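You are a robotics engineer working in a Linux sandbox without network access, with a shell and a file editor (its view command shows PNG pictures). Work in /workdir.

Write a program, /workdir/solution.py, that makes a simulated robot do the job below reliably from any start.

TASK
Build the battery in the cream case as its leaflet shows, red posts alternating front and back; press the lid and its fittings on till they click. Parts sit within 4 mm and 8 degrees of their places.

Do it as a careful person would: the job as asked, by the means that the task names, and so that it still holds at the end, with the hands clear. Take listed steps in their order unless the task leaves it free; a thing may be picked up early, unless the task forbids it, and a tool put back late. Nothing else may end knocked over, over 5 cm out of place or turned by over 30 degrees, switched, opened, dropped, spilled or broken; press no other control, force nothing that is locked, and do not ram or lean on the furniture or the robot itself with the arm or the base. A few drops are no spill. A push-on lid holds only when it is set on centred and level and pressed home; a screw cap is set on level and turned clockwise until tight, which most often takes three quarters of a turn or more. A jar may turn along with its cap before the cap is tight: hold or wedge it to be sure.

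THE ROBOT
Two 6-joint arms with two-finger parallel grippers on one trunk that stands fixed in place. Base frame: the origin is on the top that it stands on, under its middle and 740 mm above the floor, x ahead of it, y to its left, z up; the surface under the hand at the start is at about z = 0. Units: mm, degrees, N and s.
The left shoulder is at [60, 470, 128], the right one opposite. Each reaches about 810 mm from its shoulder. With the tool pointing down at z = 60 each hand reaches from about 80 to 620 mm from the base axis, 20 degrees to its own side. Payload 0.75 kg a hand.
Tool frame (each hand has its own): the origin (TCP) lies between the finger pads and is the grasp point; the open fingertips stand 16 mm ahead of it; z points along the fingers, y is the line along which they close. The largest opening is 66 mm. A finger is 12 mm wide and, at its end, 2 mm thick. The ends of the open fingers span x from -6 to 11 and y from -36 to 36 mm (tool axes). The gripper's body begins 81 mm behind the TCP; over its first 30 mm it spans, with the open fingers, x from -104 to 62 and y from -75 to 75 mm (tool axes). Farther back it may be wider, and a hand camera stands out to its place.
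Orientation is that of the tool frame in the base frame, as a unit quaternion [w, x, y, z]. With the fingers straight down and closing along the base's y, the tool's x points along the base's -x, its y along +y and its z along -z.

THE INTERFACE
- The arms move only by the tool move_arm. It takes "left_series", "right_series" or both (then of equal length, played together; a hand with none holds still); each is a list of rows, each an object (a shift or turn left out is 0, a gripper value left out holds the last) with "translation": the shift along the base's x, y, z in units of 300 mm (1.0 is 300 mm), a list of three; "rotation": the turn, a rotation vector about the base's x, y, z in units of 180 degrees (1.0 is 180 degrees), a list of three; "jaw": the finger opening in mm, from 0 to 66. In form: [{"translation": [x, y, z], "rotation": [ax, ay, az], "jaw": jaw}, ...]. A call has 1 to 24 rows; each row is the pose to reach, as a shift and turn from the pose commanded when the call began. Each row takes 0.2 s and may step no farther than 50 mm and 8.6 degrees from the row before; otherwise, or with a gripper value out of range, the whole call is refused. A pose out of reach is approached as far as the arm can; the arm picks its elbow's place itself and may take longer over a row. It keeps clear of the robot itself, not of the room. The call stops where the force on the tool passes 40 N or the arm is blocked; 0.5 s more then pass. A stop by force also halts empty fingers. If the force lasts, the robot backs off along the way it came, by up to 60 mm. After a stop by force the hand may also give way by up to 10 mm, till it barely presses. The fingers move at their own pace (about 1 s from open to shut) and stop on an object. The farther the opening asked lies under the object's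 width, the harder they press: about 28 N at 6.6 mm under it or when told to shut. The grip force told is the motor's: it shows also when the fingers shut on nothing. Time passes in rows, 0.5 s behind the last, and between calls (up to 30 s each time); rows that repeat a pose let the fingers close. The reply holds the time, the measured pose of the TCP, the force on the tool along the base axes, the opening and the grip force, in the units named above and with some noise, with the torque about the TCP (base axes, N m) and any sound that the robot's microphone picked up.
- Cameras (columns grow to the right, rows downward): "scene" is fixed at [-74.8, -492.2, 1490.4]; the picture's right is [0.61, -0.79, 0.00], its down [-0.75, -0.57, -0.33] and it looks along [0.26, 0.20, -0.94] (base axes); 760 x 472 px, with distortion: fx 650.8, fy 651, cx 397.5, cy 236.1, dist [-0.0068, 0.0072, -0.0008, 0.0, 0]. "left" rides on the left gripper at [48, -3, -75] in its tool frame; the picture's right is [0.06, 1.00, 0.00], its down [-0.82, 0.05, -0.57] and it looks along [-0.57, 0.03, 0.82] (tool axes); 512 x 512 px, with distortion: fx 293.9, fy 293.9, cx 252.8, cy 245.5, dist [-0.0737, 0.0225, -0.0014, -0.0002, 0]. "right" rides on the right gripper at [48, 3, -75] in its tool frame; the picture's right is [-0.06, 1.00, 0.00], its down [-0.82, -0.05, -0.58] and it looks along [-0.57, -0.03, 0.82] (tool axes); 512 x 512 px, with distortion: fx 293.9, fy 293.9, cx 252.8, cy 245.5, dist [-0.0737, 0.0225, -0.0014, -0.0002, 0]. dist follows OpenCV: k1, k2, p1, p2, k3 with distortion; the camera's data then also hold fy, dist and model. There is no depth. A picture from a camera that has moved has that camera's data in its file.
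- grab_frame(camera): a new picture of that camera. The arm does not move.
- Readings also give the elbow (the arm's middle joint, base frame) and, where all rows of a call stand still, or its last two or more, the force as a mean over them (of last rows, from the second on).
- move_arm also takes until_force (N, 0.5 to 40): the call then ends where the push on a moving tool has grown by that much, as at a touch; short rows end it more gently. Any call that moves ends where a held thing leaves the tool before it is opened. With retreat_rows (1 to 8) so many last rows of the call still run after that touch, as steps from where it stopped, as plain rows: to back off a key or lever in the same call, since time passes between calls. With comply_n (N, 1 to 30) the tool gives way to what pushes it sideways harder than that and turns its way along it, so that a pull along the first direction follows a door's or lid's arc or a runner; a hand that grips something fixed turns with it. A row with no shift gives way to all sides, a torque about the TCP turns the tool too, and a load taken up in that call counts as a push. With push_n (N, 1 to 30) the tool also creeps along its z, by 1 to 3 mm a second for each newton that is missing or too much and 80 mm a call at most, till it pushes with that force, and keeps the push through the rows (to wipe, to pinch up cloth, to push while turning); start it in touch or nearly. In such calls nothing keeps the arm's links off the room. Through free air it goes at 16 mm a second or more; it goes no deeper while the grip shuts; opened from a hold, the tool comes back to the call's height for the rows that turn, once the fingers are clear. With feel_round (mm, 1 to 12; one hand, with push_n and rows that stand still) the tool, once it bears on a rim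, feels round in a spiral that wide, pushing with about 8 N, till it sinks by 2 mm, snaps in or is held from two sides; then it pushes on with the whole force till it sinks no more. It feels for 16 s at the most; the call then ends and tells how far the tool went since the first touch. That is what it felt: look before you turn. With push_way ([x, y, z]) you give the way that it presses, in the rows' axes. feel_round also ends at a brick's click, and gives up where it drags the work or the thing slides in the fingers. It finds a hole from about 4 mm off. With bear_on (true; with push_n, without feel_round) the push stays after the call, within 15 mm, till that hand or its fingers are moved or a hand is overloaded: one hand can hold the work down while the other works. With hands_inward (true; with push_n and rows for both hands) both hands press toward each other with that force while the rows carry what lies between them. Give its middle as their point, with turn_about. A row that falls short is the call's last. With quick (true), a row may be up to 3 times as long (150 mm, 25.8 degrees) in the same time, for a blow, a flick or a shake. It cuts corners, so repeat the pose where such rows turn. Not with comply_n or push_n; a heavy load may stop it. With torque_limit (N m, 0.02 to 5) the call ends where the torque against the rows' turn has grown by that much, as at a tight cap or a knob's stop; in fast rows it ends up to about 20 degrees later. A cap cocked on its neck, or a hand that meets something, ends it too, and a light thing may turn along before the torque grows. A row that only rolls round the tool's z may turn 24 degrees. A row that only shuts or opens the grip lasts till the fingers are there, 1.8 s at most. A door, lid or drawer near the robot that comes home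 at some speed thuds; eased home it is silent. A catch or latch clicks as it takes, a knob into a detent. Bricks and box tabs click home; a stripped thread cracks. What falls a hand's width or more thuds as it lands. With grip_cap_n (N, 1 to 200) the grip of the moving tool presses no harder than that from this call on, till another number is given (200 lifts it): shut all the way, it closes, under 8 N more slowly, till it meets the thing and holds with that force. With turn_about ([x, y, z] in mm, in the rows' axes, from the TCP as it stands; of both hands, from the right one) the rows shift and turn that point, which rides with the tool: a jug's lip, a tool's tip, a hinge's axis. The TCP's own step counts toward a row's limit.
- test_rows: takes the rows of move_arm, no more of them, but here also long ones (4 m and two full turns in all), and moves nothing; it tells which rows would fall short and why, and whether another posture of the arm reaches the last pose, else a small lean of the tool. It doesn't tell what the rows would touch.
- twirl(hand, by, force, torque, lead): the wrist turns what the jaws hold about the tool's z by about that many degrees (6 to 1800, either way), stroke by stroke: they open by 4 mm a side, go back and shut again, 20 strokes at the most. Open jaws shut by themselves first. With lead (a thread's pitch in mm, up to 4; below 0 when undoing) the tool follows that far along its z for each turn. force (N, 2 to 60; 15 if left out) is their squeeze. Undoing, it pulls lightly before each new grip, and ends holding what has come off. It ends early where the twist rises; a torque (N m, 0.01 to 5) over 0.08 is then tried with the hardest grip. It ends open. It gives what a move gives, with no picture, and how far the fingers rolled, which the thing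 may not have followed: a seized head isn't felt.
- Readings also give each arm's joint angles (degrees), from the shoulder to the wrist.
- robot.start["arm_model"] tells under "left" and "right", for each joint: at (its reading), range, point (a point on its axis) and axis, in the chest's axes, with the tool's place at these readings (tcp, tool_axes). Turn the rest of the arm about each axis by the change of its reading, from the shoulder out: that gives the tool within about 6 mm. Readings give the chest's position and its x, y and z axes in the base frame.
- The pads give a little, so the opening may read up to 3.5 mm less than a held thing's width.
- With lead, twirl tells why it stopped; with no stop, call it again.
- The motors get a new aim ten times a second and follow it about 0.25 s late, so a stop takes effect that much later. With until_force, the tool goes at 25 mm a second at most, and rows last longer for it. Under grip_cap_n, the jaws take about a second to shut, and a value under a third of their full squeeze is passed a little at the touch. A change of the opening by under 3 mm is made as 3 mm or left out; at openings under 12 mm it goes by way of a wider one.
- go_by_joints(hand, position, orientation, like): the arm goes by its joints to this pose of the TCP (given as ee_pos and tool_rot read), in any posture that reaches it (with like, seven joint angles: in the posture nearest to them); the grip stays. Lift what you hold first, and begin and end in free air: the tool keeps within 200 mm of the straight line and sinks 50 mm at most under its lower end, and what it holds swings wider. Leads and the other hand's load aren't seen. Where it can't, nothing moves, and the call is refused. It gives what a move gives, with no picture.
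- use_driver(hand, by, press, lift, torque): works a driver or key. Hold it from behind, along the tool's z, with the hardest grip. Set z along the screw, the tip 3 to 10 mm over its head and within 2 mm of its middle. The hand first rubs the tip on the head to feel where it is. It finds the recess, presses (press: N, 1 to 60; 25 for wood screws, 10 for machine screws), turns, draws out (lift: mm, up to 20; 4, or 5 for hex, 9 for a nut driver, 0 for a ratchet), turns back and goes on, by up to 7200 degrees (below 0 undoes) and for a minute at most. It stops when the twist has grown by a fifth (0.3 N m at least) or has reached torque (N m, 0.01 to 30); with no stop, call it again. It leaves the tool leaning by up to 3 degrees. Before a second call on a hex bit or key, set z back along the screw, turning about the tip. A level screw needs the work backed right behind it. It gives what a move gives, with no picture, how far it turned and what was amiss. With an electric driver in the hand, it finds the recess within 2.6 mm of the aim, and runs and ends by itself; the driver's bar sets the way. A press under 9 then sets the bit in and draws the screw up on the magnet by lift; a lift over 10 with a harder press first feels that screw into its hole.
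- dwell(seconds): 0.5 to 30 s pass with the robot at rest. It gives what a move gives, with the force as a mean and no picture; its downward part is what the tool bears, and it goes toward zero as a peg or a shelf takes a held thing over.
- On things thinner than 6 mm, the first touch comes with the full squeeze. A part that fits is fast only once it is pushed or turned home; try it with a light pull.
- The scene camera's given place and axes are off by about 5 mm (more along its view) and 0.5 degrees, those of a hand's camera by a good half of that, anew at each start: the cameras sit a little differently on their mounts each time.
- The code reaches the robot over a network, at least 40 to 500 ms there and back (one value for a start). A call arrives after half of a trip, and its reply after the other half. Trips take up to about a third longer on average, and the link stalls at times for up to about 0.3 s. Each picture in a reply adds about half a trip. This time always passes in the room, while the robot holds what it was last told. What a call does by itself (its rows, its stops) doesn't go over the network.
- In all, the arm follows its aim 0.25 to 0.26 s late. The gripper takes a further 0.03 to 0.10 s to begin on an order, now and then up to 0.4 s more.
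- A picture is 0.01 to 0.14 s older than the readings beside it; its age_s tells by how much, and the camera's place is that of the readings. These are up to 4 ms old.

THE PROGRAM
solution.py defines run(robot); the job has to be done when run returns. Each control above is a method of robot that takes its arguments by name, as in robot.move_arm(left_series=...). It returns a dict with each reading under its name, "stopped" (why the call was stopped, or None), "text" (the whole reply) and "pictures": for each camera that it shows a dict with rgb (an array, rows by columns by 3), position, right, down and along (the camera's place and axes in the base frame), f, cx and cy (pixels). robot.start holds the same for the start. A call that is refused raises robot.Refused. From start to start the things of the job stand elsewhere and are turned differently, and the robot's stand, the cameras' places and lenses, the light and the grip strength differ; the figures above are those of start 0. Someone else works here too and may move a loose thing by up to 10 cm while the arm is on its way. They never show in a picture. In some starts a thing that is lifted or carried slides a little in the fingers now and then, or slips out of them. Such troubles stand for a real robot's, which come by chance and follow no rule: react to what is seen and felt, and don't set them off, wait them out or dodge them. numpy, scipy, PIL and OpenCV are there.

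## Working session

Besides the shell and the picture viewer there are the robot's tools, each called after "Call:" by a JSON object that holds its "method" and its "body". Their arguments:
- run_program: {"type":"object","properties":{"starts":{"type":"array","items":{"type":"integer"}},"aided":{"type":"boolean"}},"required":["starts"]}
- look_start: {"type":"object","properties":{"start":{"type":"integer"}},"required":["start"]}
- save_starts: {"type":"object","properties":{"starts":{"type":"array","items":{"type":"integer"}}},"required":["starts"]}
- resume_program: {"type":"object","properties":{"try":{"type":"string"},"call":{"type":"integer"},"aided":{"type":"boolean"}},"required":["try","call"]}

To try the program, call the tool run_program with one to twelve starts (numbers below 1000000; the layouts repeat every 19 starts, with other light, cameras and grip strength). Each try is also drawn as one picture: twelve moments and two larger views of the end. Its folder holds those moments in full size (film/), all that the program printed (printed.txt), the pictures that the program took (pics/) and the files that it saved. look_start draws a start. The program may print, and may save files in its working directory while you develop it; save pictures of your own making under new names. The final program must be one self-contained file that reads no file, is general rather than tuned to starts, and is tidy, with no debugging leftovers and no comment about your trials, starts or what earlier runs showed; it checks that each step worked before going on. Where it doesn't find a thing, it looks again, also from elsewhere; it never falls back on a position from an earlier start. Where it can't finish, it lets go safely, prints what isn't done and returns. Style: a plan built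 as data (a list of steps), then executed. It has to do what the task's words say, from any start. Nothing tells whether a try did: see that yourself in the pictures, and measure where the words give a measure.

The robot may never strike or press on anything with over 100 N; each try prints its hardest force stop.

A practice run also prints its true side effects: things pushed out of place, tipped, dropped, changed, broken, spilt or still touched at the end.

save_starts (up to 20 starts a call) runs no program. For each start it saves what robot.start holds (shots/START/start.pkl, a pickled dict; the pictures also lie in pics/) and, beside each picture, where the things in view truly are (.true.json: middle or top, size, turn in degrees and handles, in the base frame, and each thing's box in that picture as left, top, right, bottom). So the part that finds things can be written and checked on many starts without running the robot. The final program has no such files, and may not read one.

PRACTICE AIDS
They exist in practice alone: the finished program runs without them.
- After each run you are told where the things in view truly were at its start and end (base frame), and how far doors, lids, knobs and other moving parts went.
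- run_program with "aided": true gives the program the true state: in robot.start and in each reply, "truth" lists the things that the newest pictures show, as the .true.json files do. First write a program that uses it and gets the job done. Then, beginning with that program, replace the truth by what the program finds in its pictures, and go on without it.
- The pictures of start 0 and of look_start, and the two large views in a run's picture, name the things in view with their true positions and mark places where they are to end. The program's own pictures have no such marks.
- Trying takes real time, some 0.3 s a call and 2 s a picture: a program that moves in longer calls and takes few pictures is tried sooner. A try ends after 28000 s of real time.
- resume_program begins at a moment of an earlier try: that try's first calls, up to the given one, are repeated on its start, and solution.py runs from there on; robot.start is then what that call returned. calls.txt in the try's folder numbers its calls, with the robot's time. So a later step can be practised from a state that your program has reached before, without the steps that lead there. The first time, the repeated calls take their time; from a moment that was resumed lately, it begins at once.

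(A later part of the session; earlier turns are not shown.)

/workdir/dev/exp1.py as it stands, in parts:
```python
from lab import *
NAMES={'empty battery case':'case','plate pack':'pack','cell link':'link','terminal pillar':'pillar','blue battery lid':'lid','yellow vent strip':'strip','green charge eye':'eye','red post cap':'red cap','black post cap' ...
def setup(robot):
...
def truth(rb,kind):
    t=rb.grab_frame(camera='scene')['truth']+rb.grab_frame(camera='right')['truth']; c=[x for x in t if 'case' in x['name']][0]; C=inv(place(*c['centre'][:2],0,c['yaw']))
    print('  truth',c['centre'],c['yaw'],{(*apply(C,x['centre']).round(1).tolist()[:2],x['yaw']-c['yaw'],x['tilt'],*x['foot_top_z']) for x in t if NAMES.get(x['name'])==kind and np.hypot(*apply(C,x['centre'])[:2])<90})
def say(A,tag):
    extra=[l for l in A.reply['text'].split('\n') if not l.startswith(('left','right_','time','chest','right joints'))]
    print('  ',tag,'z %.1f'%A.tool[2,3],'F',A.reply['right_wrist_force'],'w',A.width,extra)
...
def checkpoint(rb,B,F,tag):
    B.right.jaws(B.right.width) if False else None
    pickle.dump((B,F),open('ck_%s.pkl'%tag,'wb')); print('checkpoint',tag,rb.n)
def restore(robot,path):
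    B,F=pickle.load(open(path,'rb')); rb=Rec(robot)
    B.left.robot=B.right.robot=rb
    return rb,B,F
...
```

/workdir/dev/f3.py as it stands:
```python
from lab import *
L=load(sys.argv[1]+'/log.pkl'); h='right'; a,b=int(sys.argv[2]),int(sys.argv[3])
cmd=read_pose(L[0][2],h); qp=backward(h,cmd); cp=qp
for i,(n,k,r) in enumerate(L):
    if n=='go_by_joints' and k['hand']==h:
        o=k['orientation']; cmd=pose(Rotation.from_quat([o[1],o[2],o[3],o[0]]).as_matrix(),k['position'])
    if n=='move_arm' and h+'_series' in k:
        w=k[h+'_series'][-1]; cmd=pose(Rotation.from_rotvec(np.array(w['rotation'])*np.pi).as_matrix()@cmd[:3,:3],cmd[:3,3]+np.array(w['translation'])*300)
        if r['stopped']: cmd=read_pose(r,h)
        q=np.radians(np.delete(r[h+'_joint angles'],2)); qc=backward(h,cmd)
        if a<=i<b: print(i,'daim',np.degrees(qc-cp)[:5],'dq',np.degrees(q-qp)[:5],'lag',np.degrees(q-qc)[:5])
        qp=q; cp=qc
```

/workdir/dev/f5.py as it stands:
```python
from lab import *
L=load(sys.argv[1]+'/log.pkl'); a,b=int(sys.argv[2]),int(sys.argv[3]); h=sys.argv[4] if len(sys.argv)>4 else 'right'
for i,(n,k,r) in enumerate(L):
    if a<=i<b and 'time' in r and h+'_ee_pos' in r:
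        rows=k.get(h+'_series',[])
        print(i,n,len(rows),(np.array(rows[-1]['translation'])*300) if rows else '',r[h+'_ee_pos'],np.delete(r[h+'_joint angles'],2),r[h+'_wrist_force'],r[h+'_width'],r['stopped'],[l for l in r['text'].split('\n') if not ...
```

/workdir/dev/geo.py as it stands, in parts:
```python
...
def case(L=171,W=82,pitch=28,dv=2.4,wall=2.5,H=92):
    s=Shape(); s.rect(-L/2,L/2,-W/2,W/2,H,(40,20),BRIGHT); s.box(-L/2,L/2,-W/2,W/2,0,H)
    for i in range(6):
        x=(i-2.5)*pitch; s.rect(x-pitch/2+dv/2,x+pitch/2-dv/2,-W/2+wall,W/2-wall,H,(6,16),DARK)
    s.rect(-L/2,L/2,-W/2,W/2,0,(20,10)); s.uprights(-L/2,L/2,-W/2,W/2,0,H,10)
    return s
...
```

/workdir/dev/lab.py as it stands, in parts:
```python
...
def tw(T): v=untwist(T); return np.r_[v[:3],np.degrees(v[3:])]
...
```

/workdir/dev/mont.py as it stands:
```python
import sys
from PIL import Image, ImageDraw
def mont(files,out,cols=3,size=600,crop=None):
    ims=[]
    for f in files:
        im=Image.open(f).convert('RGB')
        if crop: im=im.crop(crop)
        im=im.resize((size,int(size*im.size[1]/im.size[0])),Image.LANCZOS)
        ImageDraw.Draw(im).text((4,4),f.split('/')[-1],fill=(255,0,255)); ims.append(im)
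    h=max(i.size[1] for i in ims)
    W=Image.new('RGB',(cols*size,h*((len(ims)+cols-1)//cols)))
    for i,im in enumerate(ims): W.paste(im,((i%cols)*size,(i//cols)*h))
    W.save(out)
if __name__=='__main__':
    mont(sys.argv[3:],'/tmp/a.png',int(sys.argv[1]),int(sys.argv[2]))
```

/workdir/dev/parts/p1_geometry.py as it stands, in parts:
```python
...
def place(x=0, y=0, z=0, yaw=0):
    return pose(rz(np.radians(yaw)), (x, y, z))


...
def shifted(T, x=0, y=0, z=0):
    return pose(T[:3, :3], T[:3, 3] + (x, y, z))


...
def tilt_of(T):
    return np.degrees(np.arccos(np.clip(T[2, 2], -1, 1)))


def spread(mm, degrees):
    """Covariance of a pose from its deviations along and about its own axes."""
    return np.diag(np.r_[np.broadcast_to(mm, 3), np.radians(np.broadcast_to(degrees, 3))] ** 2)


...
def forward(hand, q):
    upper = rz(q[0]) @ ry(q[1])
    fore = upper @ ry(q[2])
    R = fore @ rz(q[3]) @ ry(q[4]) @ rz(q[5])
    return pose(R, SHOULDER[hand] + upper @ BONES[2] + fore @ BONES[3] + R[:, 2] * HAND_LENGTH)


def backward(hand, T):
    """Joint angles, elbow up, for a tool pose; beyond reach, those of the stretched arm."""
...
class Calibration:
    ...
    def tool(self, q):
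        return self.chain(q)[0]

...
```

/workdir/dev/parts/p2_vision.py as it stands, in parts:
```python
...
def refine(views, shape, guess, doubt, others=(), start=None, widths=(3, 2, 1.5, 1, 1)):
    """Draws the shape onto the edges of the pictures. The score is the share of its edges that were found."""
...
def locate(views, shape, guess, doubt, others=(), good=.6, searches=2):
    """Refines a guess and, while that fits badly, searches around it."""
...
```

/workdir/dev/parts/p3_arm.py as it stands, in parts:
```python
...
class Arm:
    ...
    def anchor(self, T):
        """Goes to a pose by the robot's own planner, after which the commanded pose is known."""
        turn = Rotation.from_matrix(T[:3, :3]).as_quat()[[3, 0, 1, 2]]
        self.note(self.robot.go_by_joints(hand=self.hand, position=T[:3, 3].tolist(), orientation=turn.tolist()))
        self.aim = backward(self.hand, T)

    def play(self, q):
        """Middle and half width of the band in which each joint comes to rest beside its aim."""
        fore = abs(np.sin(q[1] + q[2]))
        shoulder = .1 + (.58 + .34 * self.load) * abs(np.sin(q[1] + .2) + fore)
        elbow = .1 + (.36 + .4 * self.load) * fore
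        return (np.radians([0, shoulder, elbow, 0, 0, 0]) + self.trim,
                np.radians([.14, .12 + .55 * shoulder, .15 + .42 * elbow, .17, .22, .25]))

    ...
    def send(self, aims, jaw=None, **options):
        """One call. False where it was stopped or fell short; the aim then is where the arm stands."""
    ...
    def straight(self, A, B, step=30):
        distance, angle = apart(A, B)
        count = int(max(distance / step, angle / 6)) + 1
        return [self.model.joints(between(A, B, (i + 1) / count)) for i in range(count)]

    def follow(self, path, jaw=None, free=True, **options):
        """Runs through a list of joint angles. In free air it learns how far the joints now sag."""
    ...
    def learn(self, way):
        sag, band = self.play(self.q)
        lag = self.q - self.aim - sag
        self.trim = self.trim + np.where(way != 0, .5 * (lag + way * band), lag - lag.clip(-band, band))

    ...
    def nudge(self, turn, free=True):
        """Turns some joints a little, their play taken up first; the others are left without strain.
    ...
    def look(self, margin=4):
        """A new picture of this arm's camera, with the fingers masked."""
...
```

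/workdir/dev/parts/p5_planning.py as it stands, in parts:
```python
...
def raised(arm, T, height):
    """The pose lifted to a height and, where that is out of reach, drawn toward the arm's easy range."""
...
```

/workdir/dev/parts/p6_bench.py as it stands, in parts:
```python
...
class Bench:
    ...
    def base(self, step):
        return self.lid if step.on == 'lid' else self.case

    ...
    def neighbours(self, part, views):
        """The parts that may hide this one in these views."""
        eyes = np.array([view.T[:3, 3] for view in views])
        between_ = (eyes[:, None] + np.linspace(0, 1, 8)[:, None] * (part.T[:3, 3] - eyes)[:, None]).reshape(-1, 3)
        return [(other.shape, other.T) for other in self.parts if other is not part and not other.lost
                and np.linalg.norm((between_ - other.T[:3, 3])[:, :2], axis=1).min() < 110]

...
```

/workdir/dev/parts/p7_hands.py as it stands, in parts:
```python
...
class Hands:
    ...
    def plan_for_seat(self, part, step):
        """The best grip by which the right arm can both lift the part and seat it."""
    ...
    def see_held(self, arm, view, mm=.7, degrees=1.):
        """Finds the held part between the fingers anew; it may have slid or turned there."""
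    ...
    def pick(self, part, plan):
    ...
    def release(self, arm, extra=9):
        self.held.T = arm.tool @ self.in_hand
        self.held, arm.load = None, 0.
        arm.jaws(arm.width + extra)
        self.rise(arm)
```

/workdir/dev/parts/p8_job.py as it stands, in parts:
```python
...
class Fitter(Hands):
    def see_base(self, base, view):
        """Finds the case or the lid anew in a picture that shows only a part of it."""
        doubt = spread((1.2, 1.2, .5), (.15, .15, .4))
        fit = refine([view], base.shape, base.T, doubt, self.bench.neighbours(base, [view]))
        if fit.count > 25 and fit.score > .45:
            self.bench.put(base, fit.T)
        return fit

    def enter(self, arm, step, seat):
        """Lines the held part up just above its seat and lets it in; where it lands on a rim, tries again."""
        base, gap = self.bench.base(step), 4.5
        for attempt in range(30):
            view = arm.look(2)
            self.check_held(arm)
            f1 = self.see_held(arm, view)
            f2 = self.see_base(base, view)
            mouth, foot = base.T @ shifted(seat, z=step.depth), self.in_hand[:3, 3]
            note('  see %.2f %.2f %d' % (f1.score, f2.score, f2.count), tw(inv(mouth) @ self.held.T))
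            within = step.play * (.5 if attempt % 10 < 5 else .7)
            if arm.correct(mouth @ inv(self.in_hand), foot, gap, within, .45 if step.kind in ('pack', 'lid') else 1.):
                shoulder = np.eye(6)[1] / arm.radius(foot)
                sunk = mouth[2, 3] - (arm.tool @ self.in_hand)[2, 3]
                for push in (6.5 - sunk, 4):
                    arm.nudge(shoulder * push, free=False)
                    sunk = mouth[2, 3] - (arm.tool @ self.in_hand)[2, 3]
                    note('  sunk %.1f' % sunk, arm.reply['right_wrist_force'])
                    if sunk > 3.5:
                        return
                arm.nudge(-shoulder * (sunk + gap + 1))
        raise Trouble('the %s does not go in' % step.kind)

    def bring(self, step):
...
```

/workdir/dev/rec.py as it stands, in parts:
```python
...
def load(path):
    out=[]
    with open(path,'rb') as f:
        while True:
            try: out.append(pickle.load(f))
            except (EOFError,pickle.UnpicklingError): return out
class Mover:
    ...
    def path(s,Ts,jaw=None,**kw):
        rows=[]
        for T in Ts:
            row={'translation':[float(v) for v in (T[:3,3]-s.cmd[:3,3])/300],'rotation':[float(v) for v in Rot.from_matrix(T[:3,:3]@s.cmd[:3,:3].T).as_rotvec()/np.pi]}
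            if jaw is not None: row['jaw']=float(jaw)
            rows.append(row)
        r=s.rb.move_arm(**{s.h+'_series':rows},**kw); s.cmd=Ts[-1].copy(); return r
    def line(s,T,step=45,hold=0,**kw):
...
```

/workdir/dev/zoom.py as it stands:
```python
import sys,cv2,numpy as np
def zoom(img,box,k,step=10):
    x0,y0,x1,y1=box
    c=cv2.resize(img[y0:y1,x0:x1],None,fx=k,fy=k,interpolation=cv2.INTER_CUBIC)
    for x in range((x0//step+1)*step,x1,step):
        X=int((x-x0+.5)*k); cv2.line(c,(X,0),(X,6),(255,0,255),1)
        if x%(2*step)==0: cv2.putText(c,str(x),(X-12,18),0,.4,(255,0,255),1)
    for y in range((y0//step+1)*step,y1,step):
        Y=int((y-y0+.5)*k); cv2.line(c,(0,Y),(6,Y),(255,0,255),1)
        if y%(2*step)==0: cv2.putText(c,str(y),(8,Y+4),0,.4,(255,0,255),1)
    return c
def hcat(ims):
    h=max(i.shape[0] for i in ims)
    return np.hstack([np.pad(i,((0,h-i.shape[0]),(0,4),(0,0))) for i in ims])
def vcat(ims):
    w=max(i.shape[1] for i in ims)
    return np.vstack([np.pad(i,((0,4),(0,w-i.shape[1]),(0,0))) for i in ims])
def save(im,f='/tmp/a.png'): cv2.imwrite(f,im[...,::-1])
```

Call:
{"method": "run_program", "body": {"starts": [14], "aided": true}}

```text
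start 14: the program ran to its end; ended at 190 s after 194 calls; force stops 0; side effects: none; picture: runs/012_start14/film.png
truly, at the start (base frame, mm): empty battery case middle [257.0, -99.0, 46.0], turned -93.0 degrees; plate pack middle [282.0, 201.0, 60.0], turned -88.0 degrees; plate pack middle [172.0, 82.0, 52.0], turned 95.0 degrees; plate pack middle [101.0, -72.0, 52.0], turned 121.0 degrees; plate pack middle [159.0, 272.0, 52.0], turned 175.0 degrees; plate pack middle [124.0, 172.0, 52.0], turned 166.0 degrees; plate pack middle [434.0, 11.0, 52.0], turned -86.0 degrees; cell link middle [363.0, -438.0, 5.0], turned -72.0 degrees; cell link middle [439.0, -251.0, 5.0], turned -56.0 degrees; cell link middle [248.0, -454.0, 5.0], turned -48.0 degrees; cell link middle [455.0, -393.0, 5.0], turned -134.0 degrees; cell link middle [370.0, -286.0, 5.0], turned -88.0 degrees; terminal pillar middle [352.0, -104.0, 20.0], turned -125.0 degrees; terminal pillar middle [221.0, -393.0, 20.0], turned -169.0 degrees; blue battery lid middle [433.0, -110.0, 20.0], turned -90.0 degrees; yellow vent strip middle [106.0, -174.0, 10.0], turned 163.0 degrees
truly, at the end (base frame, mm): empty battery case middle [259.0, -101.0, 46.0], turned -96.0 degrees; plate pack middle [282.0, 201.0, 60.0], turned -88.0 degrees; plate pack middle [268.0, -33.0, 57.0], turned -97.0 degrees; plate pack middle [159.0, 272.0, 52.0], turned 175.0 degrees; plate pack middle [124.0, 172.0, 52.0], turned 166.0 degrees; plate pack middle [434.0, 11.0, 52.0], turned -86.0 degrees; cell link middle [439.0, -251.0, 5.0], turned -56.0 degrees; cell link middle [248.0, -454.0, 5.0], turned -48.0 degrees; cell link middle [455.0, -393.0, 5.0], turned -134.0 degrees; terminal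 pillar middle [352.0, -104.0, 20.0], turned -125.0 degrees; terminal pillar middle [245.0, -29.0, 113.0], turned -146.0 degrees; blue battery lid middle [259.0, -101.0, 108.0], turned -96.0 degrees; yellow vent strip middle [106.0, -174.0, 10.0], turned 163.0 degrees; yellow vent strip middle [233.0, -296.0, 10.0], turned 98.0 degrees; red post cap middle [440.0, -507.0, 12.0], turned -77.0 degrees; black post cap middle [327.0, -223.0, 12.0], turned 91.0 degrees
 [ 0.87  0.56  4.85 -0.58  0.95 -0.19]
  see 0.65 0.86 144 [-1.42 -0.73  5.01 -0.58  1.41 -0.25]
  see 0.60 0.86 147 [ 0.24 -2.14  7.46 -0.82  0.93 -0.03]
  see 0.60 0.85 145 [ 1.44 -0.26  8.27 -0.88  0.91  0.18]
  see 0.68 0.86 147 [-0.54 -0.01  6.52 -0.91  1.56  0.17]
  see 0.62 0.86 143 [ 1.62 -1.09  4.77 -0.97  1.67  0.29]
  see 0.73 0.86 145 [-0.42 -0.57  2.1  -1.01  2.22  0.15]
  see 0.70 0.85 146 [ 0.18 -0.65  2.49 -0.11 -0.22 -0.61]
  sunk 2.3 [-1.3, 0.5, 3.9]
  sunk 9.9 [-3.0, -3.8, -0.1]
   down z 111.1 F [5.8, 12.0, 0.7] w 16.0 []
   at [-0.97 -0.19 -0.53  0.03 -0.17 -0.11]
   at [-0.87 -0.11 -0.06  0.09 -0.22 -0.26]
  truth [259.0, -102.0, 46.0] -96.0 {(-54.6, 22.4, 180.0, 0, 93.0, 103.0)}
checkpoint 2 118
== pillar on cell 1 115.5 118
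plan 1.5 0.19274309206703455 180.0
confirm pillar 0.69 50 [ 0.41 -0.55  0.01 -0.02 -0.01 -0.  ]
confirm pillar 0.68 133 [-0.   -0.04 -0.1  -0.12 -0.07 -0.  ]
confirm pillar 0.62 83 [ 0.16  0.05  0.15 -0.07  0.22 -0.  ]
  see 0.65 0.80 140 [ 3.75 -1.47  8.83  0.1   0.16 -0.02]
  see 0.70 0.80 139 [ 0.5   1.92  6.11 -0.46  0.17  0.56]
  see 0.71 0.80 134 [-0.12  0.79  4.13 -0.75  0.32  0.56]
  sunk 4.5 [1.2, 0.2, 2.5]
   down z 130.3 F [4.6, 11.4, 3.0] w 14.5 []
   at [ 0.89 -0.32  0.27 -0.12 -0.11 -0.46]
   at [ 1.04 -0.44  0.58 -0.25 -0.86 -0.5 ]
  truth [259.0, -102.0, 46.0] -96.0 {(-70.1, -21.4, -50.0, 0, 93.0, 133.0)}
checkpoint 3 150
== lid 147.2 150
plan 0.2 0.06460989778523875 180.0
confirm lid 0.84 366 [-0.08  0.11 -0.01  0.01 -0.05  0.13]
confirm lid 0.85 623 [-0.04  0.02  0.01 -0.05  0.02 -0.  ]
confirm lid 0.85 236 [ 0.19 -0.39  0.24 -0.07  0.03  0.02]
  see 0.81 0.00 0 [ 3.81 -1.6   7.77 -0.33 -0.32  0.14]
  see 0.82 0.00 0 [0.43 0.65 2.68 0.3  0.57 0.02]
  see 0.82 0.00 0 [0.43 0.65 2.68 0.3  0.57 0.02]
  see 0.82 0.00 0 [ 0.11 -0.85  2.47  0.29  0.55  0.05]
  see 0.82 0.00 0 [ 0.71 -0.78  1.25  0.34  0.52  0.21]
  see 0.82 0.00 0 [-0.07 -0.16  2.33  0.47  0.62  0.21]
  sunk 6.2 [-1.6, -1.5, 0.0]
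   down z 137.3 F [-0.1, -0.1, 16.6] w 25.6 []
   at [ 1.24 -0.82  5.43  0.31  0.66  0.19]
   push 10 z 137.4 F [0.1, -1.3, 12.7] w 25.5 []
   at [ 1.13 -0.73  5.53  0.31  0.66  0.19]
   push 18 z 137.4 F [0.2, 0.3, 20.3] w 25.5 []
   at [-0.18 -0.07  5.41  0.53  1.23  0.37]
   push 28 z 132.7 F [-2.9, -5.3, 28.4] w 25.5 ['heard: snap']
   at [-1.48  1.26  0.58  0.81  1.89  0.27]
   at [-0.79  0.53  1.86 -0.19  0.06  0.14]
  truth [259.0, -101.0, 46.0] -96.0 {(0.0, 0.0, 0.0, 0, 88.0, 127.0)}
checkpoint 4 194
```

```bash
cd /workdir && head -62 runs/012_start14/printed.txt | cut -c1-150; ls runs/012_start14/pics | wc -l
```

```text
== pack in cell 1 3.1 2
plan 0.2 0.7618124421756006 169.99999999999997
confirm pack 0.78 178 [ 0.35  0.19  0.6   0.31  0.11 -0.11]
confirm pack 0.75 352 [ 0.17 -0.18 -0.62  0.04  0.08 -0.04]
confirm pack 0.7 174 [-0.51  0.31  0.28 -0.04 -0.01  0.11]
  see 0.69 0.86 246 [-1.1  -0.97  8.08 -0.25  0.37  0.33]
  see 0.67 0.84 250 [-0.84  1.33  4.42 -0.48 -0.   -0.07]
  see 0.67 0.87 248 [ 0.36 -0.06  1.85 -0.93 -0.04 -0.14]
  see 0.73 0.86 249 [-0.45  0.08  5.35 -0.73  0.25 -0.07]
  sunk 8.0 [-4.0, -8.6, -6.5]
   down z 181.8 F [-7.2, -14.0, -9.7] w 51.4 ["stopped in row 3 (right hand): the force on the tool changed by as much as was asked; the commanded pos
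   at [ 2.15 -0.67 68.47 -1.27 -1.52 -0.25]
   at [ 2.96 -0.4  68.33 -1.26 -2.   -0.49]
  truth [259.0, -101.0, 46.0] -96.0 {(-68.6, 1.8, -1.0, 0, 5.0, 109.0)}
checkpoint 0 38
== pack in cell 2 40.4 38
plan 0.2 0.026838765123048038 180.0
confirm pack 0.7 174 [-0.16 -0.07  0.25  0.01 -0.21  0.47]
confirm pack 0.7 351 [-0.01  0.12 -0.1   0.01  0.01 -0.05]
confirm pack 0.72 172 [-0.12 -0.13  0.32 -0.11  0.01  0.04]
  see 0.78 0.50 246 [ 1.68  1.11  7.03 -0.13  0.27  1.19]
  see 0.75 0.74 239 [ 2.68  0.02  6.87 -0.62 -0.9   1.27]
  see 0.71 0.89 253 [-0.2   2.37  4.54 -0.53 -0.33  1.08]
  see 0.78 0.88 254 [ 0.59 -1.03  6.74 -0.47 -0.59 -0.08]
  see 0.70 0.89 252 [-1.26 -0.58  6.75 -0.51 -0.27 -0.09]
  see 0.74 0.88 242 [ 1.66 -0.63  2.73 -0.69 -0.25  0.23]
  see 0.74 0.89 257 [ 0.02  0.1   3.44 -0.4   0.01  0.1 ]
  sunk 5.3 [-2.6, -4.9, -6.7]
   down z 112.2 F [0.6, 2.4, 2.3] w 51.4 []
   at [-1.73  1.34 -0.2  -0.03 -0.08  0.22]
   at [-0.89  0.88 -0.14 -0.19 -0.56  0.14]
  truth [259.0, -102.0, 46.0] -96.0 {(-69.6, 1.7, -1.0, 0, 5.0, 109.0), (-42.2, -0.4, 180.0, 0, 5.0, 109.0)}
checkpoint 1 76
== link from cell 1 to 2 74.6 76
plan 0.4 0.1440486760500938 180.0
confirm link 0.74 121 [ 0.75 -0.55 -0.09 -0.1   0.05 -0.32]
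confirm link 0.75 230 [ 0.08  0.54  0.15 -0.05 -0.09  0.42]
confirm link 0.75 128 [ 0.27  0.07  0.07 -0.07 -0.19  0.15]
  see 0.64 0.86 146 [ 0.87  0.56  4.85 -0.58  0.95 -0.19]
  see 0.65 0.86 144 [-1.42 -0.73  5.01 -0.58  1.41 -0.25]
  see 0.60 0.86 147 [ 0.24 -2.14  7.46 -0.82  0.93 -0.03]
  see 0.60 0.85 145 [ 1.44 -0.26  8.27 -0.88  0.91  0.18]
  see 0.68 0.86 147 [-0.54 -0.01  6.52 -0.91  1.56  0.17]
  see 0.62 0.86 143 [ 1.62 -1.09  4.77 -0.97  1.67  0.29]
  see 0.73 0.86 145 [-0.42 -0.57  2.1  -1.01  2.22  0.15]
  see 0.70 0.85 146 [ 0.18 -0.65  2.49 -0.11 -0.22 -0.61]
  sunk 2.3 [-1.3, 0.5, 3.9]
  sunk 9.9 [-3.0, -3.8, -0.1]
   down z 111.1 F [5.8, 12.0, 0.7] w 16.0 []
   at [-0.97 -0.19 -0.53  0.03 -0.17 -0.11]
   at [-0.87 -0.11 -0.06  0.09 -0.22 -0.26]
  truth [259.0, -102.0, 46.0] -96.0 {(-54.6, 22.4, 180.0, 0, 93.0, 103.0)}
checkpoint 2 118
== pillar on cell 1 115.5 118
plan 1.5 0.19274309206703455 180.0
confirm pillar 0.69 50 [ 0.41 -0.55  0.01 -0.02 -0.01 -0.  ]
confirm pillar 0.68 133 [-0.   -0.04 -0.1  -0.12 -0.07 -0.  ]
confirm pillar 0.62 83 [ 0.16  0.05  0.15 -0.07  0.22 -0.  ]
  see 0.65 0.80 140 [ 3.75 -1.47  8.83  0.1   0.16 -0.02]
  see 0.70 0.80 139 [ 0.5   1.92  6.11 -0.46  0.17  0.56]
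  see 0.71 0.80 134 [-0.12  0.79  4.13 -0.75  0.32  0.56]
  sunk 4.5 [1.2, 0.2, 2.5]
152
```

```bash
cd /workdir/dev && python f3.py ../runs/012_start14 183 196; python - <<'E'
from lab import *
L=load('../runs/012_start14/log.pkl')
for i in (186,187): print(L[i][1].keys(), L[i][2]['text'] if 'text' in L[i][2] else None, [k for k in L[i][2].keys()])
E
python mont.py 4 400 $(ls ../runs/012_start14/pics/*right*.png | tail -14 | sed -n '1p;3p;4p;5p;10p;11p;13p;14p')
```

```text
183 daim [ 0.01  1.52 -0.17 -0.09 -0.  ] dq [0.  1.1 0.2 0.  0.1] lag [-0.04  1.11 -2.86  0.01  3.97]
184 daim [-0.07  0.63  3.4   0.29 -4.48] dq [ 0.  -0.5  3.   0.1 -3.9] lag [ 0.04 -0.02 -3.25 -0.17  4.55]
185 daim [0. 0. 0. 0. 0.] dq [0.  0.  0.1 0.  0. ] lag [ 0.04 -0.02 -3.15 -0.17  4.55]
186 daim [0. 0. 0. 0. 0.] dq [ 0.  -0.2  0.3  0.1 -0.7] lag [ 0.04 -0.22 -2.85 -0.07  3.85]
187 daim [0. 0. 0. 0. 0.] dq [-0.2 -0.1  1.   0.1 -1.8] lag [-0.16 -0.32 -1.85  0.03  2.05]
189 daim [0. 0. 0. 0. 0.] dq [-0.4  0.1  0.1 -0.1 -0.4] lag [-0.56 -0.22 -1.75 -0.07  1.65]
190 daim [-0.51 -4.21 -6.3  -0.2   6.7 ] dq [ 0.  -1.5 -3.8  0.   5.4] lag [-0.05  2.49  0.74  0.12  0.35]
194 daim [0. 0. 0. 0. 0.] dq [ 0.   0.  -0.1  0.   0.1] lag [-0.05  2.49  0.64  0.12  0.45]
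dict_keys(['right_series', 'push_n', 'push_way']) time: 184.2
left_ee_pos: [301.7, 398.9, 295.9]
left_tool_rot: [-0.01, 0.171, 0.985, 0.002]
left_wrist_force: [-1.7, 0.2, -1.7]
left_mean force: [-1.37, 0.0, -1.86]
left_moment: [0.0, -0.14, 0.08]
left_width: 66.0
left_gripper_force: 0.0
left_joint angles: [16.4, -18.2, 0.0, 95.9, 0.0, 103.5, -3.4]
left_elbow: [25.1, 479.9, 431.9]
right_ee_pos: [264.9, -95.7, 138.8]
right_tool_rot: [0.009, -0.632, 0.774, 0.032]
right_wrist_force: [0.2, 0.3, 20.3]
right_mean force: [0.0, -0.82, 19.26]
right_moment: [-0.49, 0.12, 0.04]
right_width: 25.5
right_gripper_force: 33.6
right_joint angles: [59.9, 13.3, 0.0, 89.9, 3.2, 74.7, -19.4]
right_elbow: [124.0, -360.1, 406.0]
right joints allow a turn about the tool's z of: [190.0, -150.0]
chest position: [-0.1, 0.2, 128.0]
chest axes: [[1.0, 0.0, 0.0002], [0.0, 1.0, -0.0001], [-0.0002, 0.0001, 1.0]] ['stopped', 'text', 'time', 'left_ee_pos', 'left_tool_rot', 'left_wrist_force', 'left_mean force', 'left_moment', 'left_width', 'left_gripper_force', 'left_joint angles', 'left_elbow', 'right_ee_pos', 'right_tool_rot', 'right_wrist_force', 'right_mean force', 'right_moment', 'right_width', 'right_gripper_force', 'right_joint angles', 'right_elbow', "right joints allow a turn about the tool's z of", 'chest position', 'chest axes', 'truth', 'pictures']
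dict_keys(['right_series', 'push_n', 'push_way']) time: 186.3
left_ee_pos: [301.7, 398.9, 295.9]
left_tool_rot: [-0.01, 0.171, 0.985, 0.002]
left_wrist_force: [-0.3, -0.3, -1.6]
left_mean force: [-1.21, -0.06, -1.81]
left_moment: [0.02, -0.17, 0.06]
left_width: 66.0
left_gripper_force: 0.0
left_joint angles: [16.4, -18.2, 0.0, 95.9, 0.0, 103.5, -3.4]
left_elbow: [25.1, 479.9, 431.9]
right_ee_pos: [266.2, -95.1, 134.1]
right_tool_rot: [0.015, -0.631, 0.775, 0.034]
right_wrist_force: [-2.9, -5.3, 28.4]
right_mean force: [-1.23, -3.13, 27.0]
right_moment: [-0.54, 0.2, 0.09]
right_width: 25.5
right_gripper_force: 32.9
right_joint angles: [59.7, 13.2, 0.0, 90.9, 3.3, 72.9, -19.4]
right_elbow: [124.0, -361.0, 406.0]
right joints allow a turn about the tool's z of: [190.0, -150.0]
chest position: [-0.1, 0.2, 128.0]
chest axes: [[1.0, 0.0, 0.0003], [0.0, 1.0, -0.0001], [-0.0003, 0.0001, 1.0]]
heard: snap ['stopped', 'text', 'time', 'left_ee_pos', 'left_tool_rot', 'left_wrist_force', 'left_mean force', 'left_moment', 'left_width', 'left_gripper_force', 'left_joint angles', 'left_elbow', 'right_ee_pos', 'right_tool_rot', 'right_wrist_force', 'right_mean force', 'right_moment', 'right_width', 'right_gripper_force', 'right_joint angles', 'right_elbow', "right joints allow a turn about the tool's z of", 'chest position', 'chest axes', 'heard', 'truth', 'pictures']
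```

View /tmp/a.png

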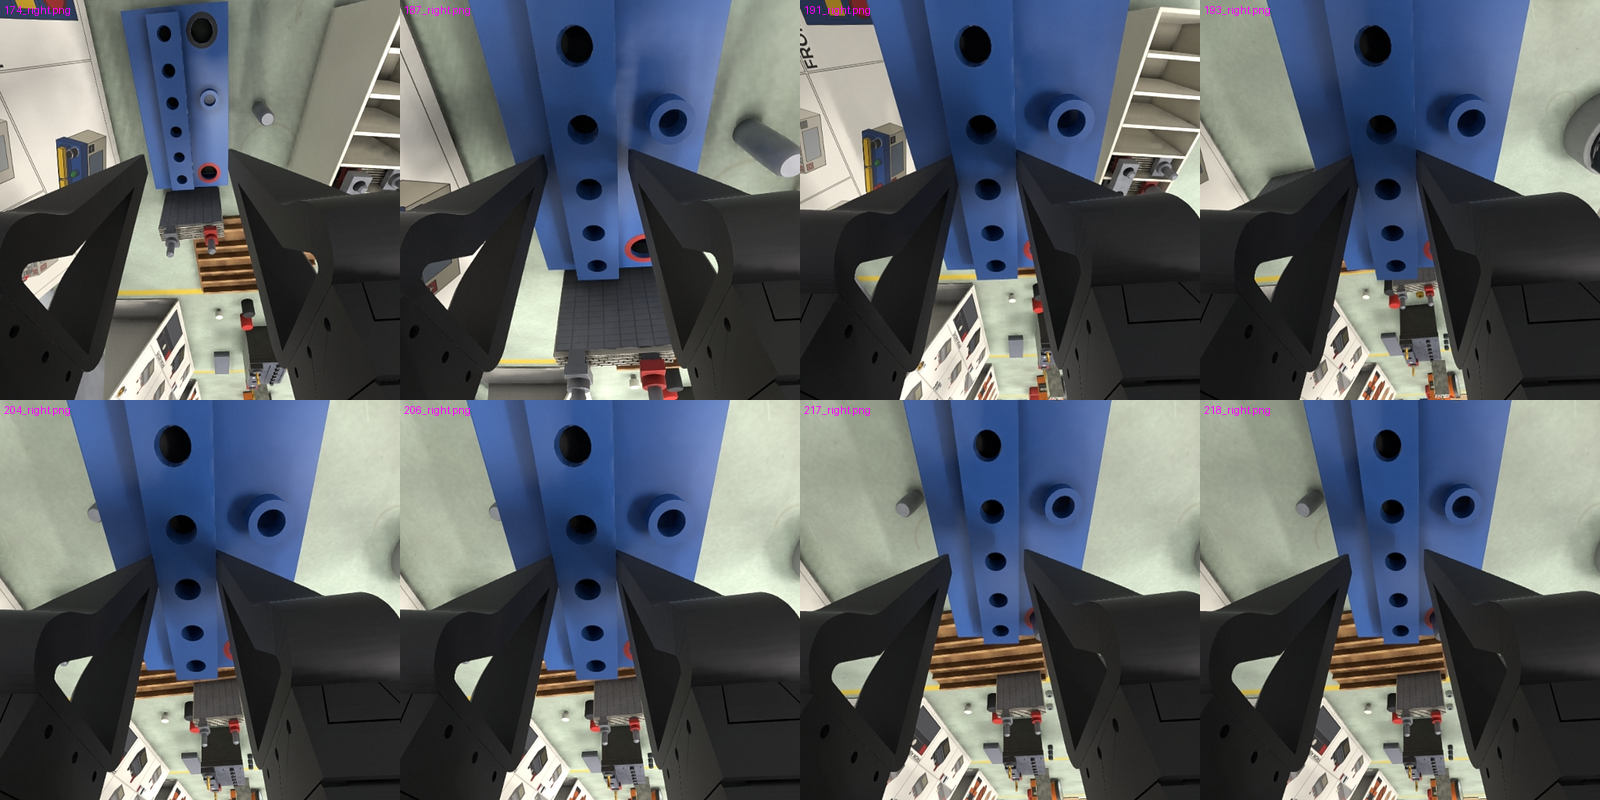

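```bash
cd /workdir/dev && python f3.py ../runs/012_start14 0 186 | awk '{print $1, $0}' | sed 's/daim.*lag//' | awk 'NR%3==0' | cut -c1-60 | paste - - ; python f5.py ../runs/012_start14 30 36 | cut -c1-330
```

```text
8 8  [-0.18  0.3   0.54 -0.01  0.07]	11 11  [-0.16  2.39 -0.43 -0.05  0.73]
14 14  [ 0.05  2.22 -0.29 -0.15  0.19]	18 18  [ 0.2   1.67  1.53 -0.15 -0.83]
23 23  [ 0.19  0.33  1.89  0.09 -0.53]	29 29  [ 0.02  1.01  0.37  0.07 -0.13]
34 34  [ 0.04  0.04 -0.28 -0.13  0.17]	42 42  [-0.4  -0.76 -0.82  0.48  0.51]
46 46  [-0.28  0.45 -0.56  0.31  0.65]	50 50  [-0.24 -0.09  0.07  0.18 -0.09]
56 56  [ 0.05  1.64 -0.77 -0.08  0.2 ]	62 62  [-0.1   1.16 -0.47 -0.08  0.65]
68 68  [-0.02 -0.2  -0.4  -0.08  0.47]	72 72  [-0.04  0.95 -0.1  -0.14  0.18]
80 80  [-0.56 -1.25 -0.82  1.6   2.09]	84 84  [-0.92 -1.44 -0.66  1.73  2.15]
88 88  [-0.75 -0.52 -0.54  1.66  2.08]	93 93  [ 0.34  3.06 -3.57 -0.33  4.15]
99 99  [-0.05  2.14 -3.51  0.05  3.92]	105 105  [-0.04  1.6  -3.33  0.06  3.95]
110 110  [ 0.11  1.36 -3.13  0.14  3.91]	114 114  [ 0.07  3.18 -3.32 -0.06  4.26]
122 122  [ 0.77 -0.43 -2.31 -0.62  4.08]	126 126  [ 0.27 -0.32 -2.45 -0.42  4.31]
129 129  [ 0.36 -0.38 -1.97 -0.43  4.38]	134 134  [-0.27  1.9  -3.35  0.16  4.09]
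140 140  [-0.03  1.79 -3.6   0.17  3.99]	145 145  [-0.06  2.5  -3.38  0.03  4.07]
152 152  [ 0.21  2.12 -4.18 -0.43  4.32]	157 157  [ 0.24  3.01 -3.95 -0.65  4.76]
160 160  [ 0.35  1.19 -2.97 -0.64  3.68]	163 163  [ 0.11  1.38 -2.85 -0.72  4.12]
167 167  [ 0.4   3.71 -3.96 -0.77  3.96]	173 173  [-0.13  1.48 -3.07  0.01  3.84]
179 179  [ 0.05  1.49 -3.   -0.03  3.64]	184 184  [ 0.04 -0.02 -3.25 -0.17  4.55]
31 move_arm 1 [  1.15   2.94 -12.07] [260.5, -29.7, 193.1] [ 65.6  35.7  44.2  -0.2 110.1 162.1] [-4.0, -8.6, -6.5] 51.4 None []
32 move_arm 8 [ -2.44   0.23 -68.16] [260.4, -30.4, 182.6] [ 65.6  35.3  47.   -0.2 108.1 162.3] [-7.2, -14.0, -9.7] 51.4 stopped in row 3 (right hand): the force on the tool changed by as much as was asked; the commanded pose now lies on the row's line, as far along as the tool got ["stopped in row 3 (right hand): the force on 
34 move_arm 2 [0. 0. 0.] [260.6, -30.3, 184.2] [ 65.6  35.3  46.7  -0.3 108.3 162.3] [-4.6, -10.5, -4.8] 60.4 None []
```

```bash
cd /workdir/dev && python f3.py ../runs/012_start14 68 82;  python f5.py ../runs/012_start14 68 82 | cut -c1-400
```

```text
68 daim [-0.01  2.99 -0.3  -0.    0.  ] dq [0.  1.  0.1 0.  0.1] lag [-0.02 -0.2  -0.4  -0.08  0.47]
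69 daim [ -0.47   1.14  14.75   0.57 -16.93] dq [ -0.2   0.7  14.8   0.4 -16.7] lag [ 0.25 -0.65 -0.35 -0.24  0.71]
71 daim [0. 0. 0. 0. 0.] dq [-0.1  0.   0.3  0.1 -0.5] lag [ 0.15 -0.65 -0.05 -0.14  0.21]
72 daim [  0.09  -3.8  -10.15  -0.1   12.62] dq [ -0.1  -2.2 -10.2  -0.1  12.6] lag [-0.04  0.95 -0.1  -0.14  0.18]
76 daim [0. 0. 0. 0. 0.] dq [ 0.   0.  -0.1  0.   0.2] lag [-0.04  0.95 -0.2  -0.14  0.38]
78 daim [-58.57 -27.54  36.64   0.27  -8.54] dq [-59.  -27.6  35.1   1.6  -7.1] lag [-0.47  0.9  -1.74  1.19  1.82]
80 daim [  0.59  10.04  15.78  -0.91 -24.97] dq [  0.5   7.9  16.7  -0.5 -24.7] lag [-0.56 -1.25 -0.82  1.6   2.09]
68 move_arm 2 [  2.31   4.32 -22.01] [260.2, -62.3, 195.5] [ 62.6  19.9  69.1   2.8  92.2 163.7] [-2.6, -4.9, -6.7] 51.4 None []
69 move_arm 8 [  1.01  -2.7  -85.45] [259.5, -64.7, 113.6] [ 62.4  20.6  83.9   3.2  75.5 163.2] [0.6, 2.4, 2.3] 51.4 None []
71 move_arm 2 [0. 0. 0.] [260.3, -64.8, 111.4] [ 62.3  20.6  84.2   3.3  75.  163. ] [2.3, 3.9, 2.9] 60.4 None []
72 move_arm 5 [-1.66 -1.56 82.38] [260.1, -66.1, 182.0] [ 62.2  18.4  74.    3.2  87.6 163.1] [0.1, 1.2, -5.2] 60.4 None []
76 move_arm 1 [0. 0. 0.] [260.1, -66.0, 182.8] [ 62.2  18.4  73.9   3.2  87.8 163.1] [1.5, 0.1, -4.9] 60.4 None []
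78 move_arm 14 [ 101.8  -372.18   -9.81] [363.3, -436.8, 183.7] [  3.2  -9.2 109.    4.8  80.7  79.8] [7.9, 0.3, 1.7] 30.4 None []
80 move_arm 5 [  -3.26   -1.89 -128.89] [358.1, -438.8, 60.8] [  3.7  -1.3 125.7   4.3  56.   80. ] [1.5, -0.2, 3.7] 30.4 None []
```

```bash
cd /workdir/dev
cat > ed.py <<'E'
def sub(f,a,b):
    f='/workdir/dev/parts/'+[x for x in __import__('os').listdir('/workdir/dev/parts') if x.startswith(f)][0]
    s=open(f).read(); assert s.count(a)==1,(f,s.count(a),a); open(f,'w').write(s.replace(a,b))
E
python - <<'E'
from ed import sub
sub('p3',"""        self.aim = self.q

    def note""","""        self.aim, self.adrift = self.q, True

    def note""")
sub('p3',"        self.aim = backward(self.hand, T)\n","        self.aim, self.adrift = backward(self.hand, T), False\n")
sub('p3','''        """One call. False where it was stopped or fell short; the aim then is where the arm stands."""''','''        """One call. False where it was stopped or fell short; after that, or a push, the aim is only a guess."""''')
sub('p3',"""        self.aim = aims[-1] if done else self.q
""","""        self.aim = aims[-1]
        if options or not done:
            self.aim, self.adrift = self.q - (0 if 'measured one' in self.reply['text'] else self.play(self.q)[0]), True
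""")
sub('p3',"""    def learn(self, way):
""","""    def learn(self, way):
        if self.adrift:
            return
""")
sub('p7',"""            arm.follow(arm.straight(arm.tool, up, 15) + arm.straight(up, raised(arm, up, height)))
""","""            arm.follow(arm.straight(arm.tool, up, 15) + arm.straight(up, raised(arm, up, height)))
        if arm.adrift:
            before = arm.tool
            arm.anchor(forward(arm.hand, arm.aim))
            note('  anchor jump', tw(inv(before) @ arm.tool), arm.reply['time'])
""")
sub('p8',"place(0, 0, 86), 24","place(0, 0, 88), 22")
E
cat >> exp1.py <<'E'
def do(rb,B,F,step,part):
    A=B.right; print('==',step.name,A.reply['time'],rb.n); t=time.time(); plan=F.plan_for_seat(part,step); print('plan',round(time.time()-t,1),plan.cost,tilt_of(plan.hold))
    F.pick(part,plan); seat=F.bring(step); base=B.base(step); T=base.T@seat@inv(F.in_hand)
    A.line(shifted(T,z=-2),12,free=False); say(A,'down'); print('   at',tw(inv(base.T@seat)@A.tool@F.in_hand))
    if step.clicks:
        for n in (10,18,28):
            if 'heard' in A.reply: break
            A.send([A.aim]*8,push_n=n,push_way=[0,0,-1]); say(A,'push %d'%n); print('   at',tw(inv(base.T@seat)@A.tool@F.in_hand))
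    F.see_held(A,A.look(2),2,2); print('   at',tw(inv(base.T@seat)@part.T))
    F.release(A); part.on=base; part.seat=seat; part.T=base.T@seat; truth(rb,part.kind); A.look()
E
cat > ../solution.py <<'E'
import sys; sys.path.insert(0,'/workdir/dev')
from exp1 import *
def run(robot):
    rb,B,F=restore(robot,'/workdir/runs/012_start14/ck_4.pkl'); P=B.parts; S={s.name:s for s in PLAN}
    A=B.right; A.adrift=B.left.adrift=True; A.trim*=0; B.put(B.lid,B.case.T@place(0,0,88)); B.lid.seat=place(0,0,88)
    A.note(rb.move_arm(right_series=[{'translation':[0,0,.15]}])); A.anchor(forward('right',A.q))
    for k,(name,i) in enumerate((('charge eye',16),('vent strip at the + end',12),('vent strip at the - end',13),('red cap',14),('black cap',15))):
        try: do(rb,B,F,S[name],P[i])
        except Trouble as e:
            print('TROUBLE',e); break
        B.right.send([B.right.aim]); checkpoint(rb,B,F,k)
E
```

```text
(no output)
```

Call:
{"method": "resume_program", "body": {"try": "012_start14", "call": 194, "aided": true}}

```text
start 14: the program ran to its end; ended at 267 s after 99 calls; force stops 0; side effects: nb eye is still touched; picture: runs/013_start14/film.png
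truly, at the start (base frame, mm): empty battery case middle [257.0, -99.0, 46.0], turned -93.0 degrees; plate pack middle [282.0, 201.0, 60.0], turned -88.0 degrees; plate pack middle [172.0, 82.0, 52.0], turned 95.0 degrees; plate pack middle [101.0, -72.0, 52.0], turned 121.0 degrees; plate pack middle [159.0, 272.0, 52.0], turned 175.0 degrees; plate pack middle [124.0, 172.0, 52.0], turned 166.0 degrees; plate pack middle [434.0, 11.0, 52.0], turned -86.0 degrees; cell link middle [363.0, -438.0, 5.0], turned -72.0 degrees; cell link middle [439.0, -251.0, 5.0], turned -56.0 degrees; cell link middle [248.0, -454.0, 5.0], turned -48.0 degrees; cell link middle [455.0, -393.0, 5.0], turned -134.0 degrees; cell link middle [370.0, -286.0, 5.0], turned -88.0 degrees; terminal pillar middle [352.0, -104.0, 20.0], turned -125.0 degrees; terminal pillar middle [221.0, -393.0, 20.0], turned -169.0 degrees; blue battery lid middle [433.0, -110.0, 20.0], turned -90.0 degrees; yellow vent strip middle [106.0, -174.0, 10.0], turned 163.0 degrees
truly, at the end (base frame, mm): empty battery case middle [259.0, -109.0, 46.0], turned -94.0 degrees; plate pack middle [282.0, 201.0, 60.0], turned -88.0 degrees; plate pack middle [265.0, -40.0, 57.0], turned -94.0 degrees; plate pack middle [159.0, 272.0, 52.0], turned 175.0 degrees; plate pack middle [124.0, 172.0, 52.0], turned 166.0 degrees; plate pack middle [434.0, 11.0, 52.0], turned -86.0 degrees; cell link middle [439.0, -251.0, 5.0], turned -56.0 degrees; cell link middle [248.0, -454.0, 5.0], turned -48.0 degrees; cell link middle [455.0, -393.0, 5.0], turned -134.0 degrees; terminal pillar middle [352.0, -104.0, 20.0], turned -125.0 degrees; blue battery lid middle [259.0, -109.0, 108.0], turned -94.0 degrees; yellow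 vent strip middle [106.0, -174.0, 10.0], turned 163.0 degrees; yellow vent strip middle [233.0, -296.0, 10.0], turned 98.0 degrees; green charge eye middle [232.0, -113.0, 140.0], turned 9.0 degrees; red post cap middle [440.0, -507.0, 12.0], turned -77.0 degrees; black post cap middle [327.0, -223.0, 12.0], turned 91.0 degrees
 0.  ]
confirm eye 0.56 55 [ 0.34  0.04  0.   -0.04  0.05 -0.  ]
  see 0.71 0.84 161 [ 0.48 -0.23  8.33 -0.17 -0.24 -0.08]
  see 0.73 0.82 155 [ 0.8   0.4   3.91 -0.15  0.62 -0.11]
  see 0.73 0.83 150 [-0.06  0.72  2.16 -0.2   0.77  0.07]
  see 0.73 0.81 149 [-0.22  0.51  2.26 -0.29  0.88  0.1 ]
  sunk 1.6 [-2.0, -3.7, 10.1]
  sunk 2.7 [-3.9, -7.5, 13.7]
  see 0.70 0.81 138 [-0.34 -0.2  -2.8  -0.01  1.56 -0.19]
  see 0.73 0.20 152 [-1.59  0.06  2.93 -0.36  0.58 -0.18]
  see 0.70 0.12 163 [-0.12 -0.35 10.34 -0.77 -0.45 -0.07]
  see 0.70 0.11 164 [-0.42 -0.3  10.01 -0.78 -0.47 -0.02]
  see 0.68 0.14 160 [-0.78 -0.13  6.46 -0.61  0.05 -0.04]
  see 0.73 0.15 152 [-0.99 -0.12  2.96 -0.45  0.65 -0.04]
  see 0.73 0.14 149 [-0.36 -0.18  3.13 -0.42  0.56  0.01]
  sunk 0.0 [-3.9, -6.9, 11.9]
  sunk 0.1 [-5.0, -10.7, 14.0]
  see 0.70 0.13 155 [-0.27 -0.27  5.02 -0.51  0.47  0.  ]
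  sunk -0.2 [-3.6, -7.6, 7.8]
  sunk -0.1 [-4.9, -10.3, 13.5]
  see 0.73 0.16 152 [ 0.24 -0.38  5.04 -0.49  0.75 -0.02]
  sunk -0.1 [-3.3, -6.4, 6.6]
  sunk -0.1 [-4.6, -7.3, 12.7]
  see 0.71 0.09 159 [ 0.35 -0.4   8.07 -0.41  0.87  0.17]
  see 0.73 0.11 154 [-0.28 -0.92  5.47 -0.53  1.07  0.12]
  see 0.70 0.12 154 [-0.3   0.46  5.58 -0.48  1.15  0.09]
  sunk 0.3 [-1.6, -3.5, 10.2]
  sunk 0.2 [-3.9, -7.6, 12.5]
  see 0.70 0.11 157 [ 0.83  0.1   5.96 -0.58  0.97  0.11]
  see 0.70 0.15 156 [ 0.1   0.44  4.3  -0.7   0.95  0.21]
  sunk 0.2 [-2.3, -6.1, 8.1]
  sunk 0.3 [-4.7, -8.1, 14.3]
  see 0.69 0.15 155 [ 0.45  0.16  5.77 -0.72  0.83  0.31]
  sunk -0.1 [-4.2, -7.6, 7.4]
  sunk 0.0 [-3.6, -7.5, 13.3]
  see 0.67 0.14 157 [ 1.19 -0.48  7.27 -0.87  0.6   0.42]
  see 0.67 0.14 156 [ 0.11 -0.37  6.23 -1.02  0.56  0.4 ]
  sunk 0.0 [-1.5, -4.0, 7.1]
  sunk 0.1 [-4.6, -8.7, 11.5]
  see 0.67 0.13 157 [ 0.73 -0.75  8.76 -1.1   0.36  0.38]
  see 0.67 0.10 157 [ 0.77 -0.76  7.28 -1.12  0.56  0.39]
  see 0.68 0.13 156 [-0.62 -0.37  5.94 -1.07  0.79  0.35]
  see 0.67 0.13 153 [-0.45  0.    5.96 -1.1   0.73  0.33]
  sunk -0.2 [-3.0, -7.6, 8.7]
  sunk -0.1 [-5.2, -8.9, 13.8]
  see 0.68 0.16 152 [-0.22 -0.04  5.22 -1.07  1.24  0.23]
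  sunk -0.0 [-3.2, -7.8, 7.7]
  sunk 0.0 [-3.9, -7.2, 12.4]
  see 0.69 0.13 157 [ 0.38  0.32  6.72 -1.    1.26  0.15]
  sunk -0.1 [-1.8, -3.1, 7.0]
  sunk -0.0 [-4.0, -7.8, 12.8]
  see 0.67 0.12 152 [ 0.43  0.28  5.64 -0.99  1.68  0.13]
  see 0.67 0.40 160 [ 1.36 -0.1   7.18 -0.44 -1.18  0.38]
  see 0.66 0.23 159 [ 1.59 -0.16  7.27 -0.46 -1.27  0.32]
TROUBLE the eye does not go in
```

```bash
cd /workdir/dev && python - <<'E'
from ed import sub
sub('p8',"""        fit = refine([view], base.shape, base.T, doubt, self.bench.neighbours(base, [view]))
        if fit.count > 25 and fit.score > .45:
""","""        others = self.bench.neighbours(base, [view])
        fit = refine([view], base.shape, base.T, doubt, others)
        if fit.count > 25 and fit.score < .62:
            wider = locate([view], base.shape, base.T, spread((5, 5, .5), (.15, .15, 2.5)), others, good=.65)
            fit = wider if wider.score > fit.score + .05 else fit
        if fit.count > 25 and fit.score > .45:
""")
sub('p8',"""                    if sunk > 3.5:
                        return
                arm.nudge(-shoulder * (sunk + gap + 1))
""","""                    if sunk > min(3.5, step.depth / 6):
                        return
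                for _ in range(4):
                    sunk = mouth[2, 3] - (arm.tool @ self.in_hand)[2, 3]
                    if sunk > 1 - gap:
                        arm.nudge(-shoulder * (sunk + gap + 1), free=False)
""")
sub('p8',"range(30)","range(14)")
E
```

```text
(no output)
```

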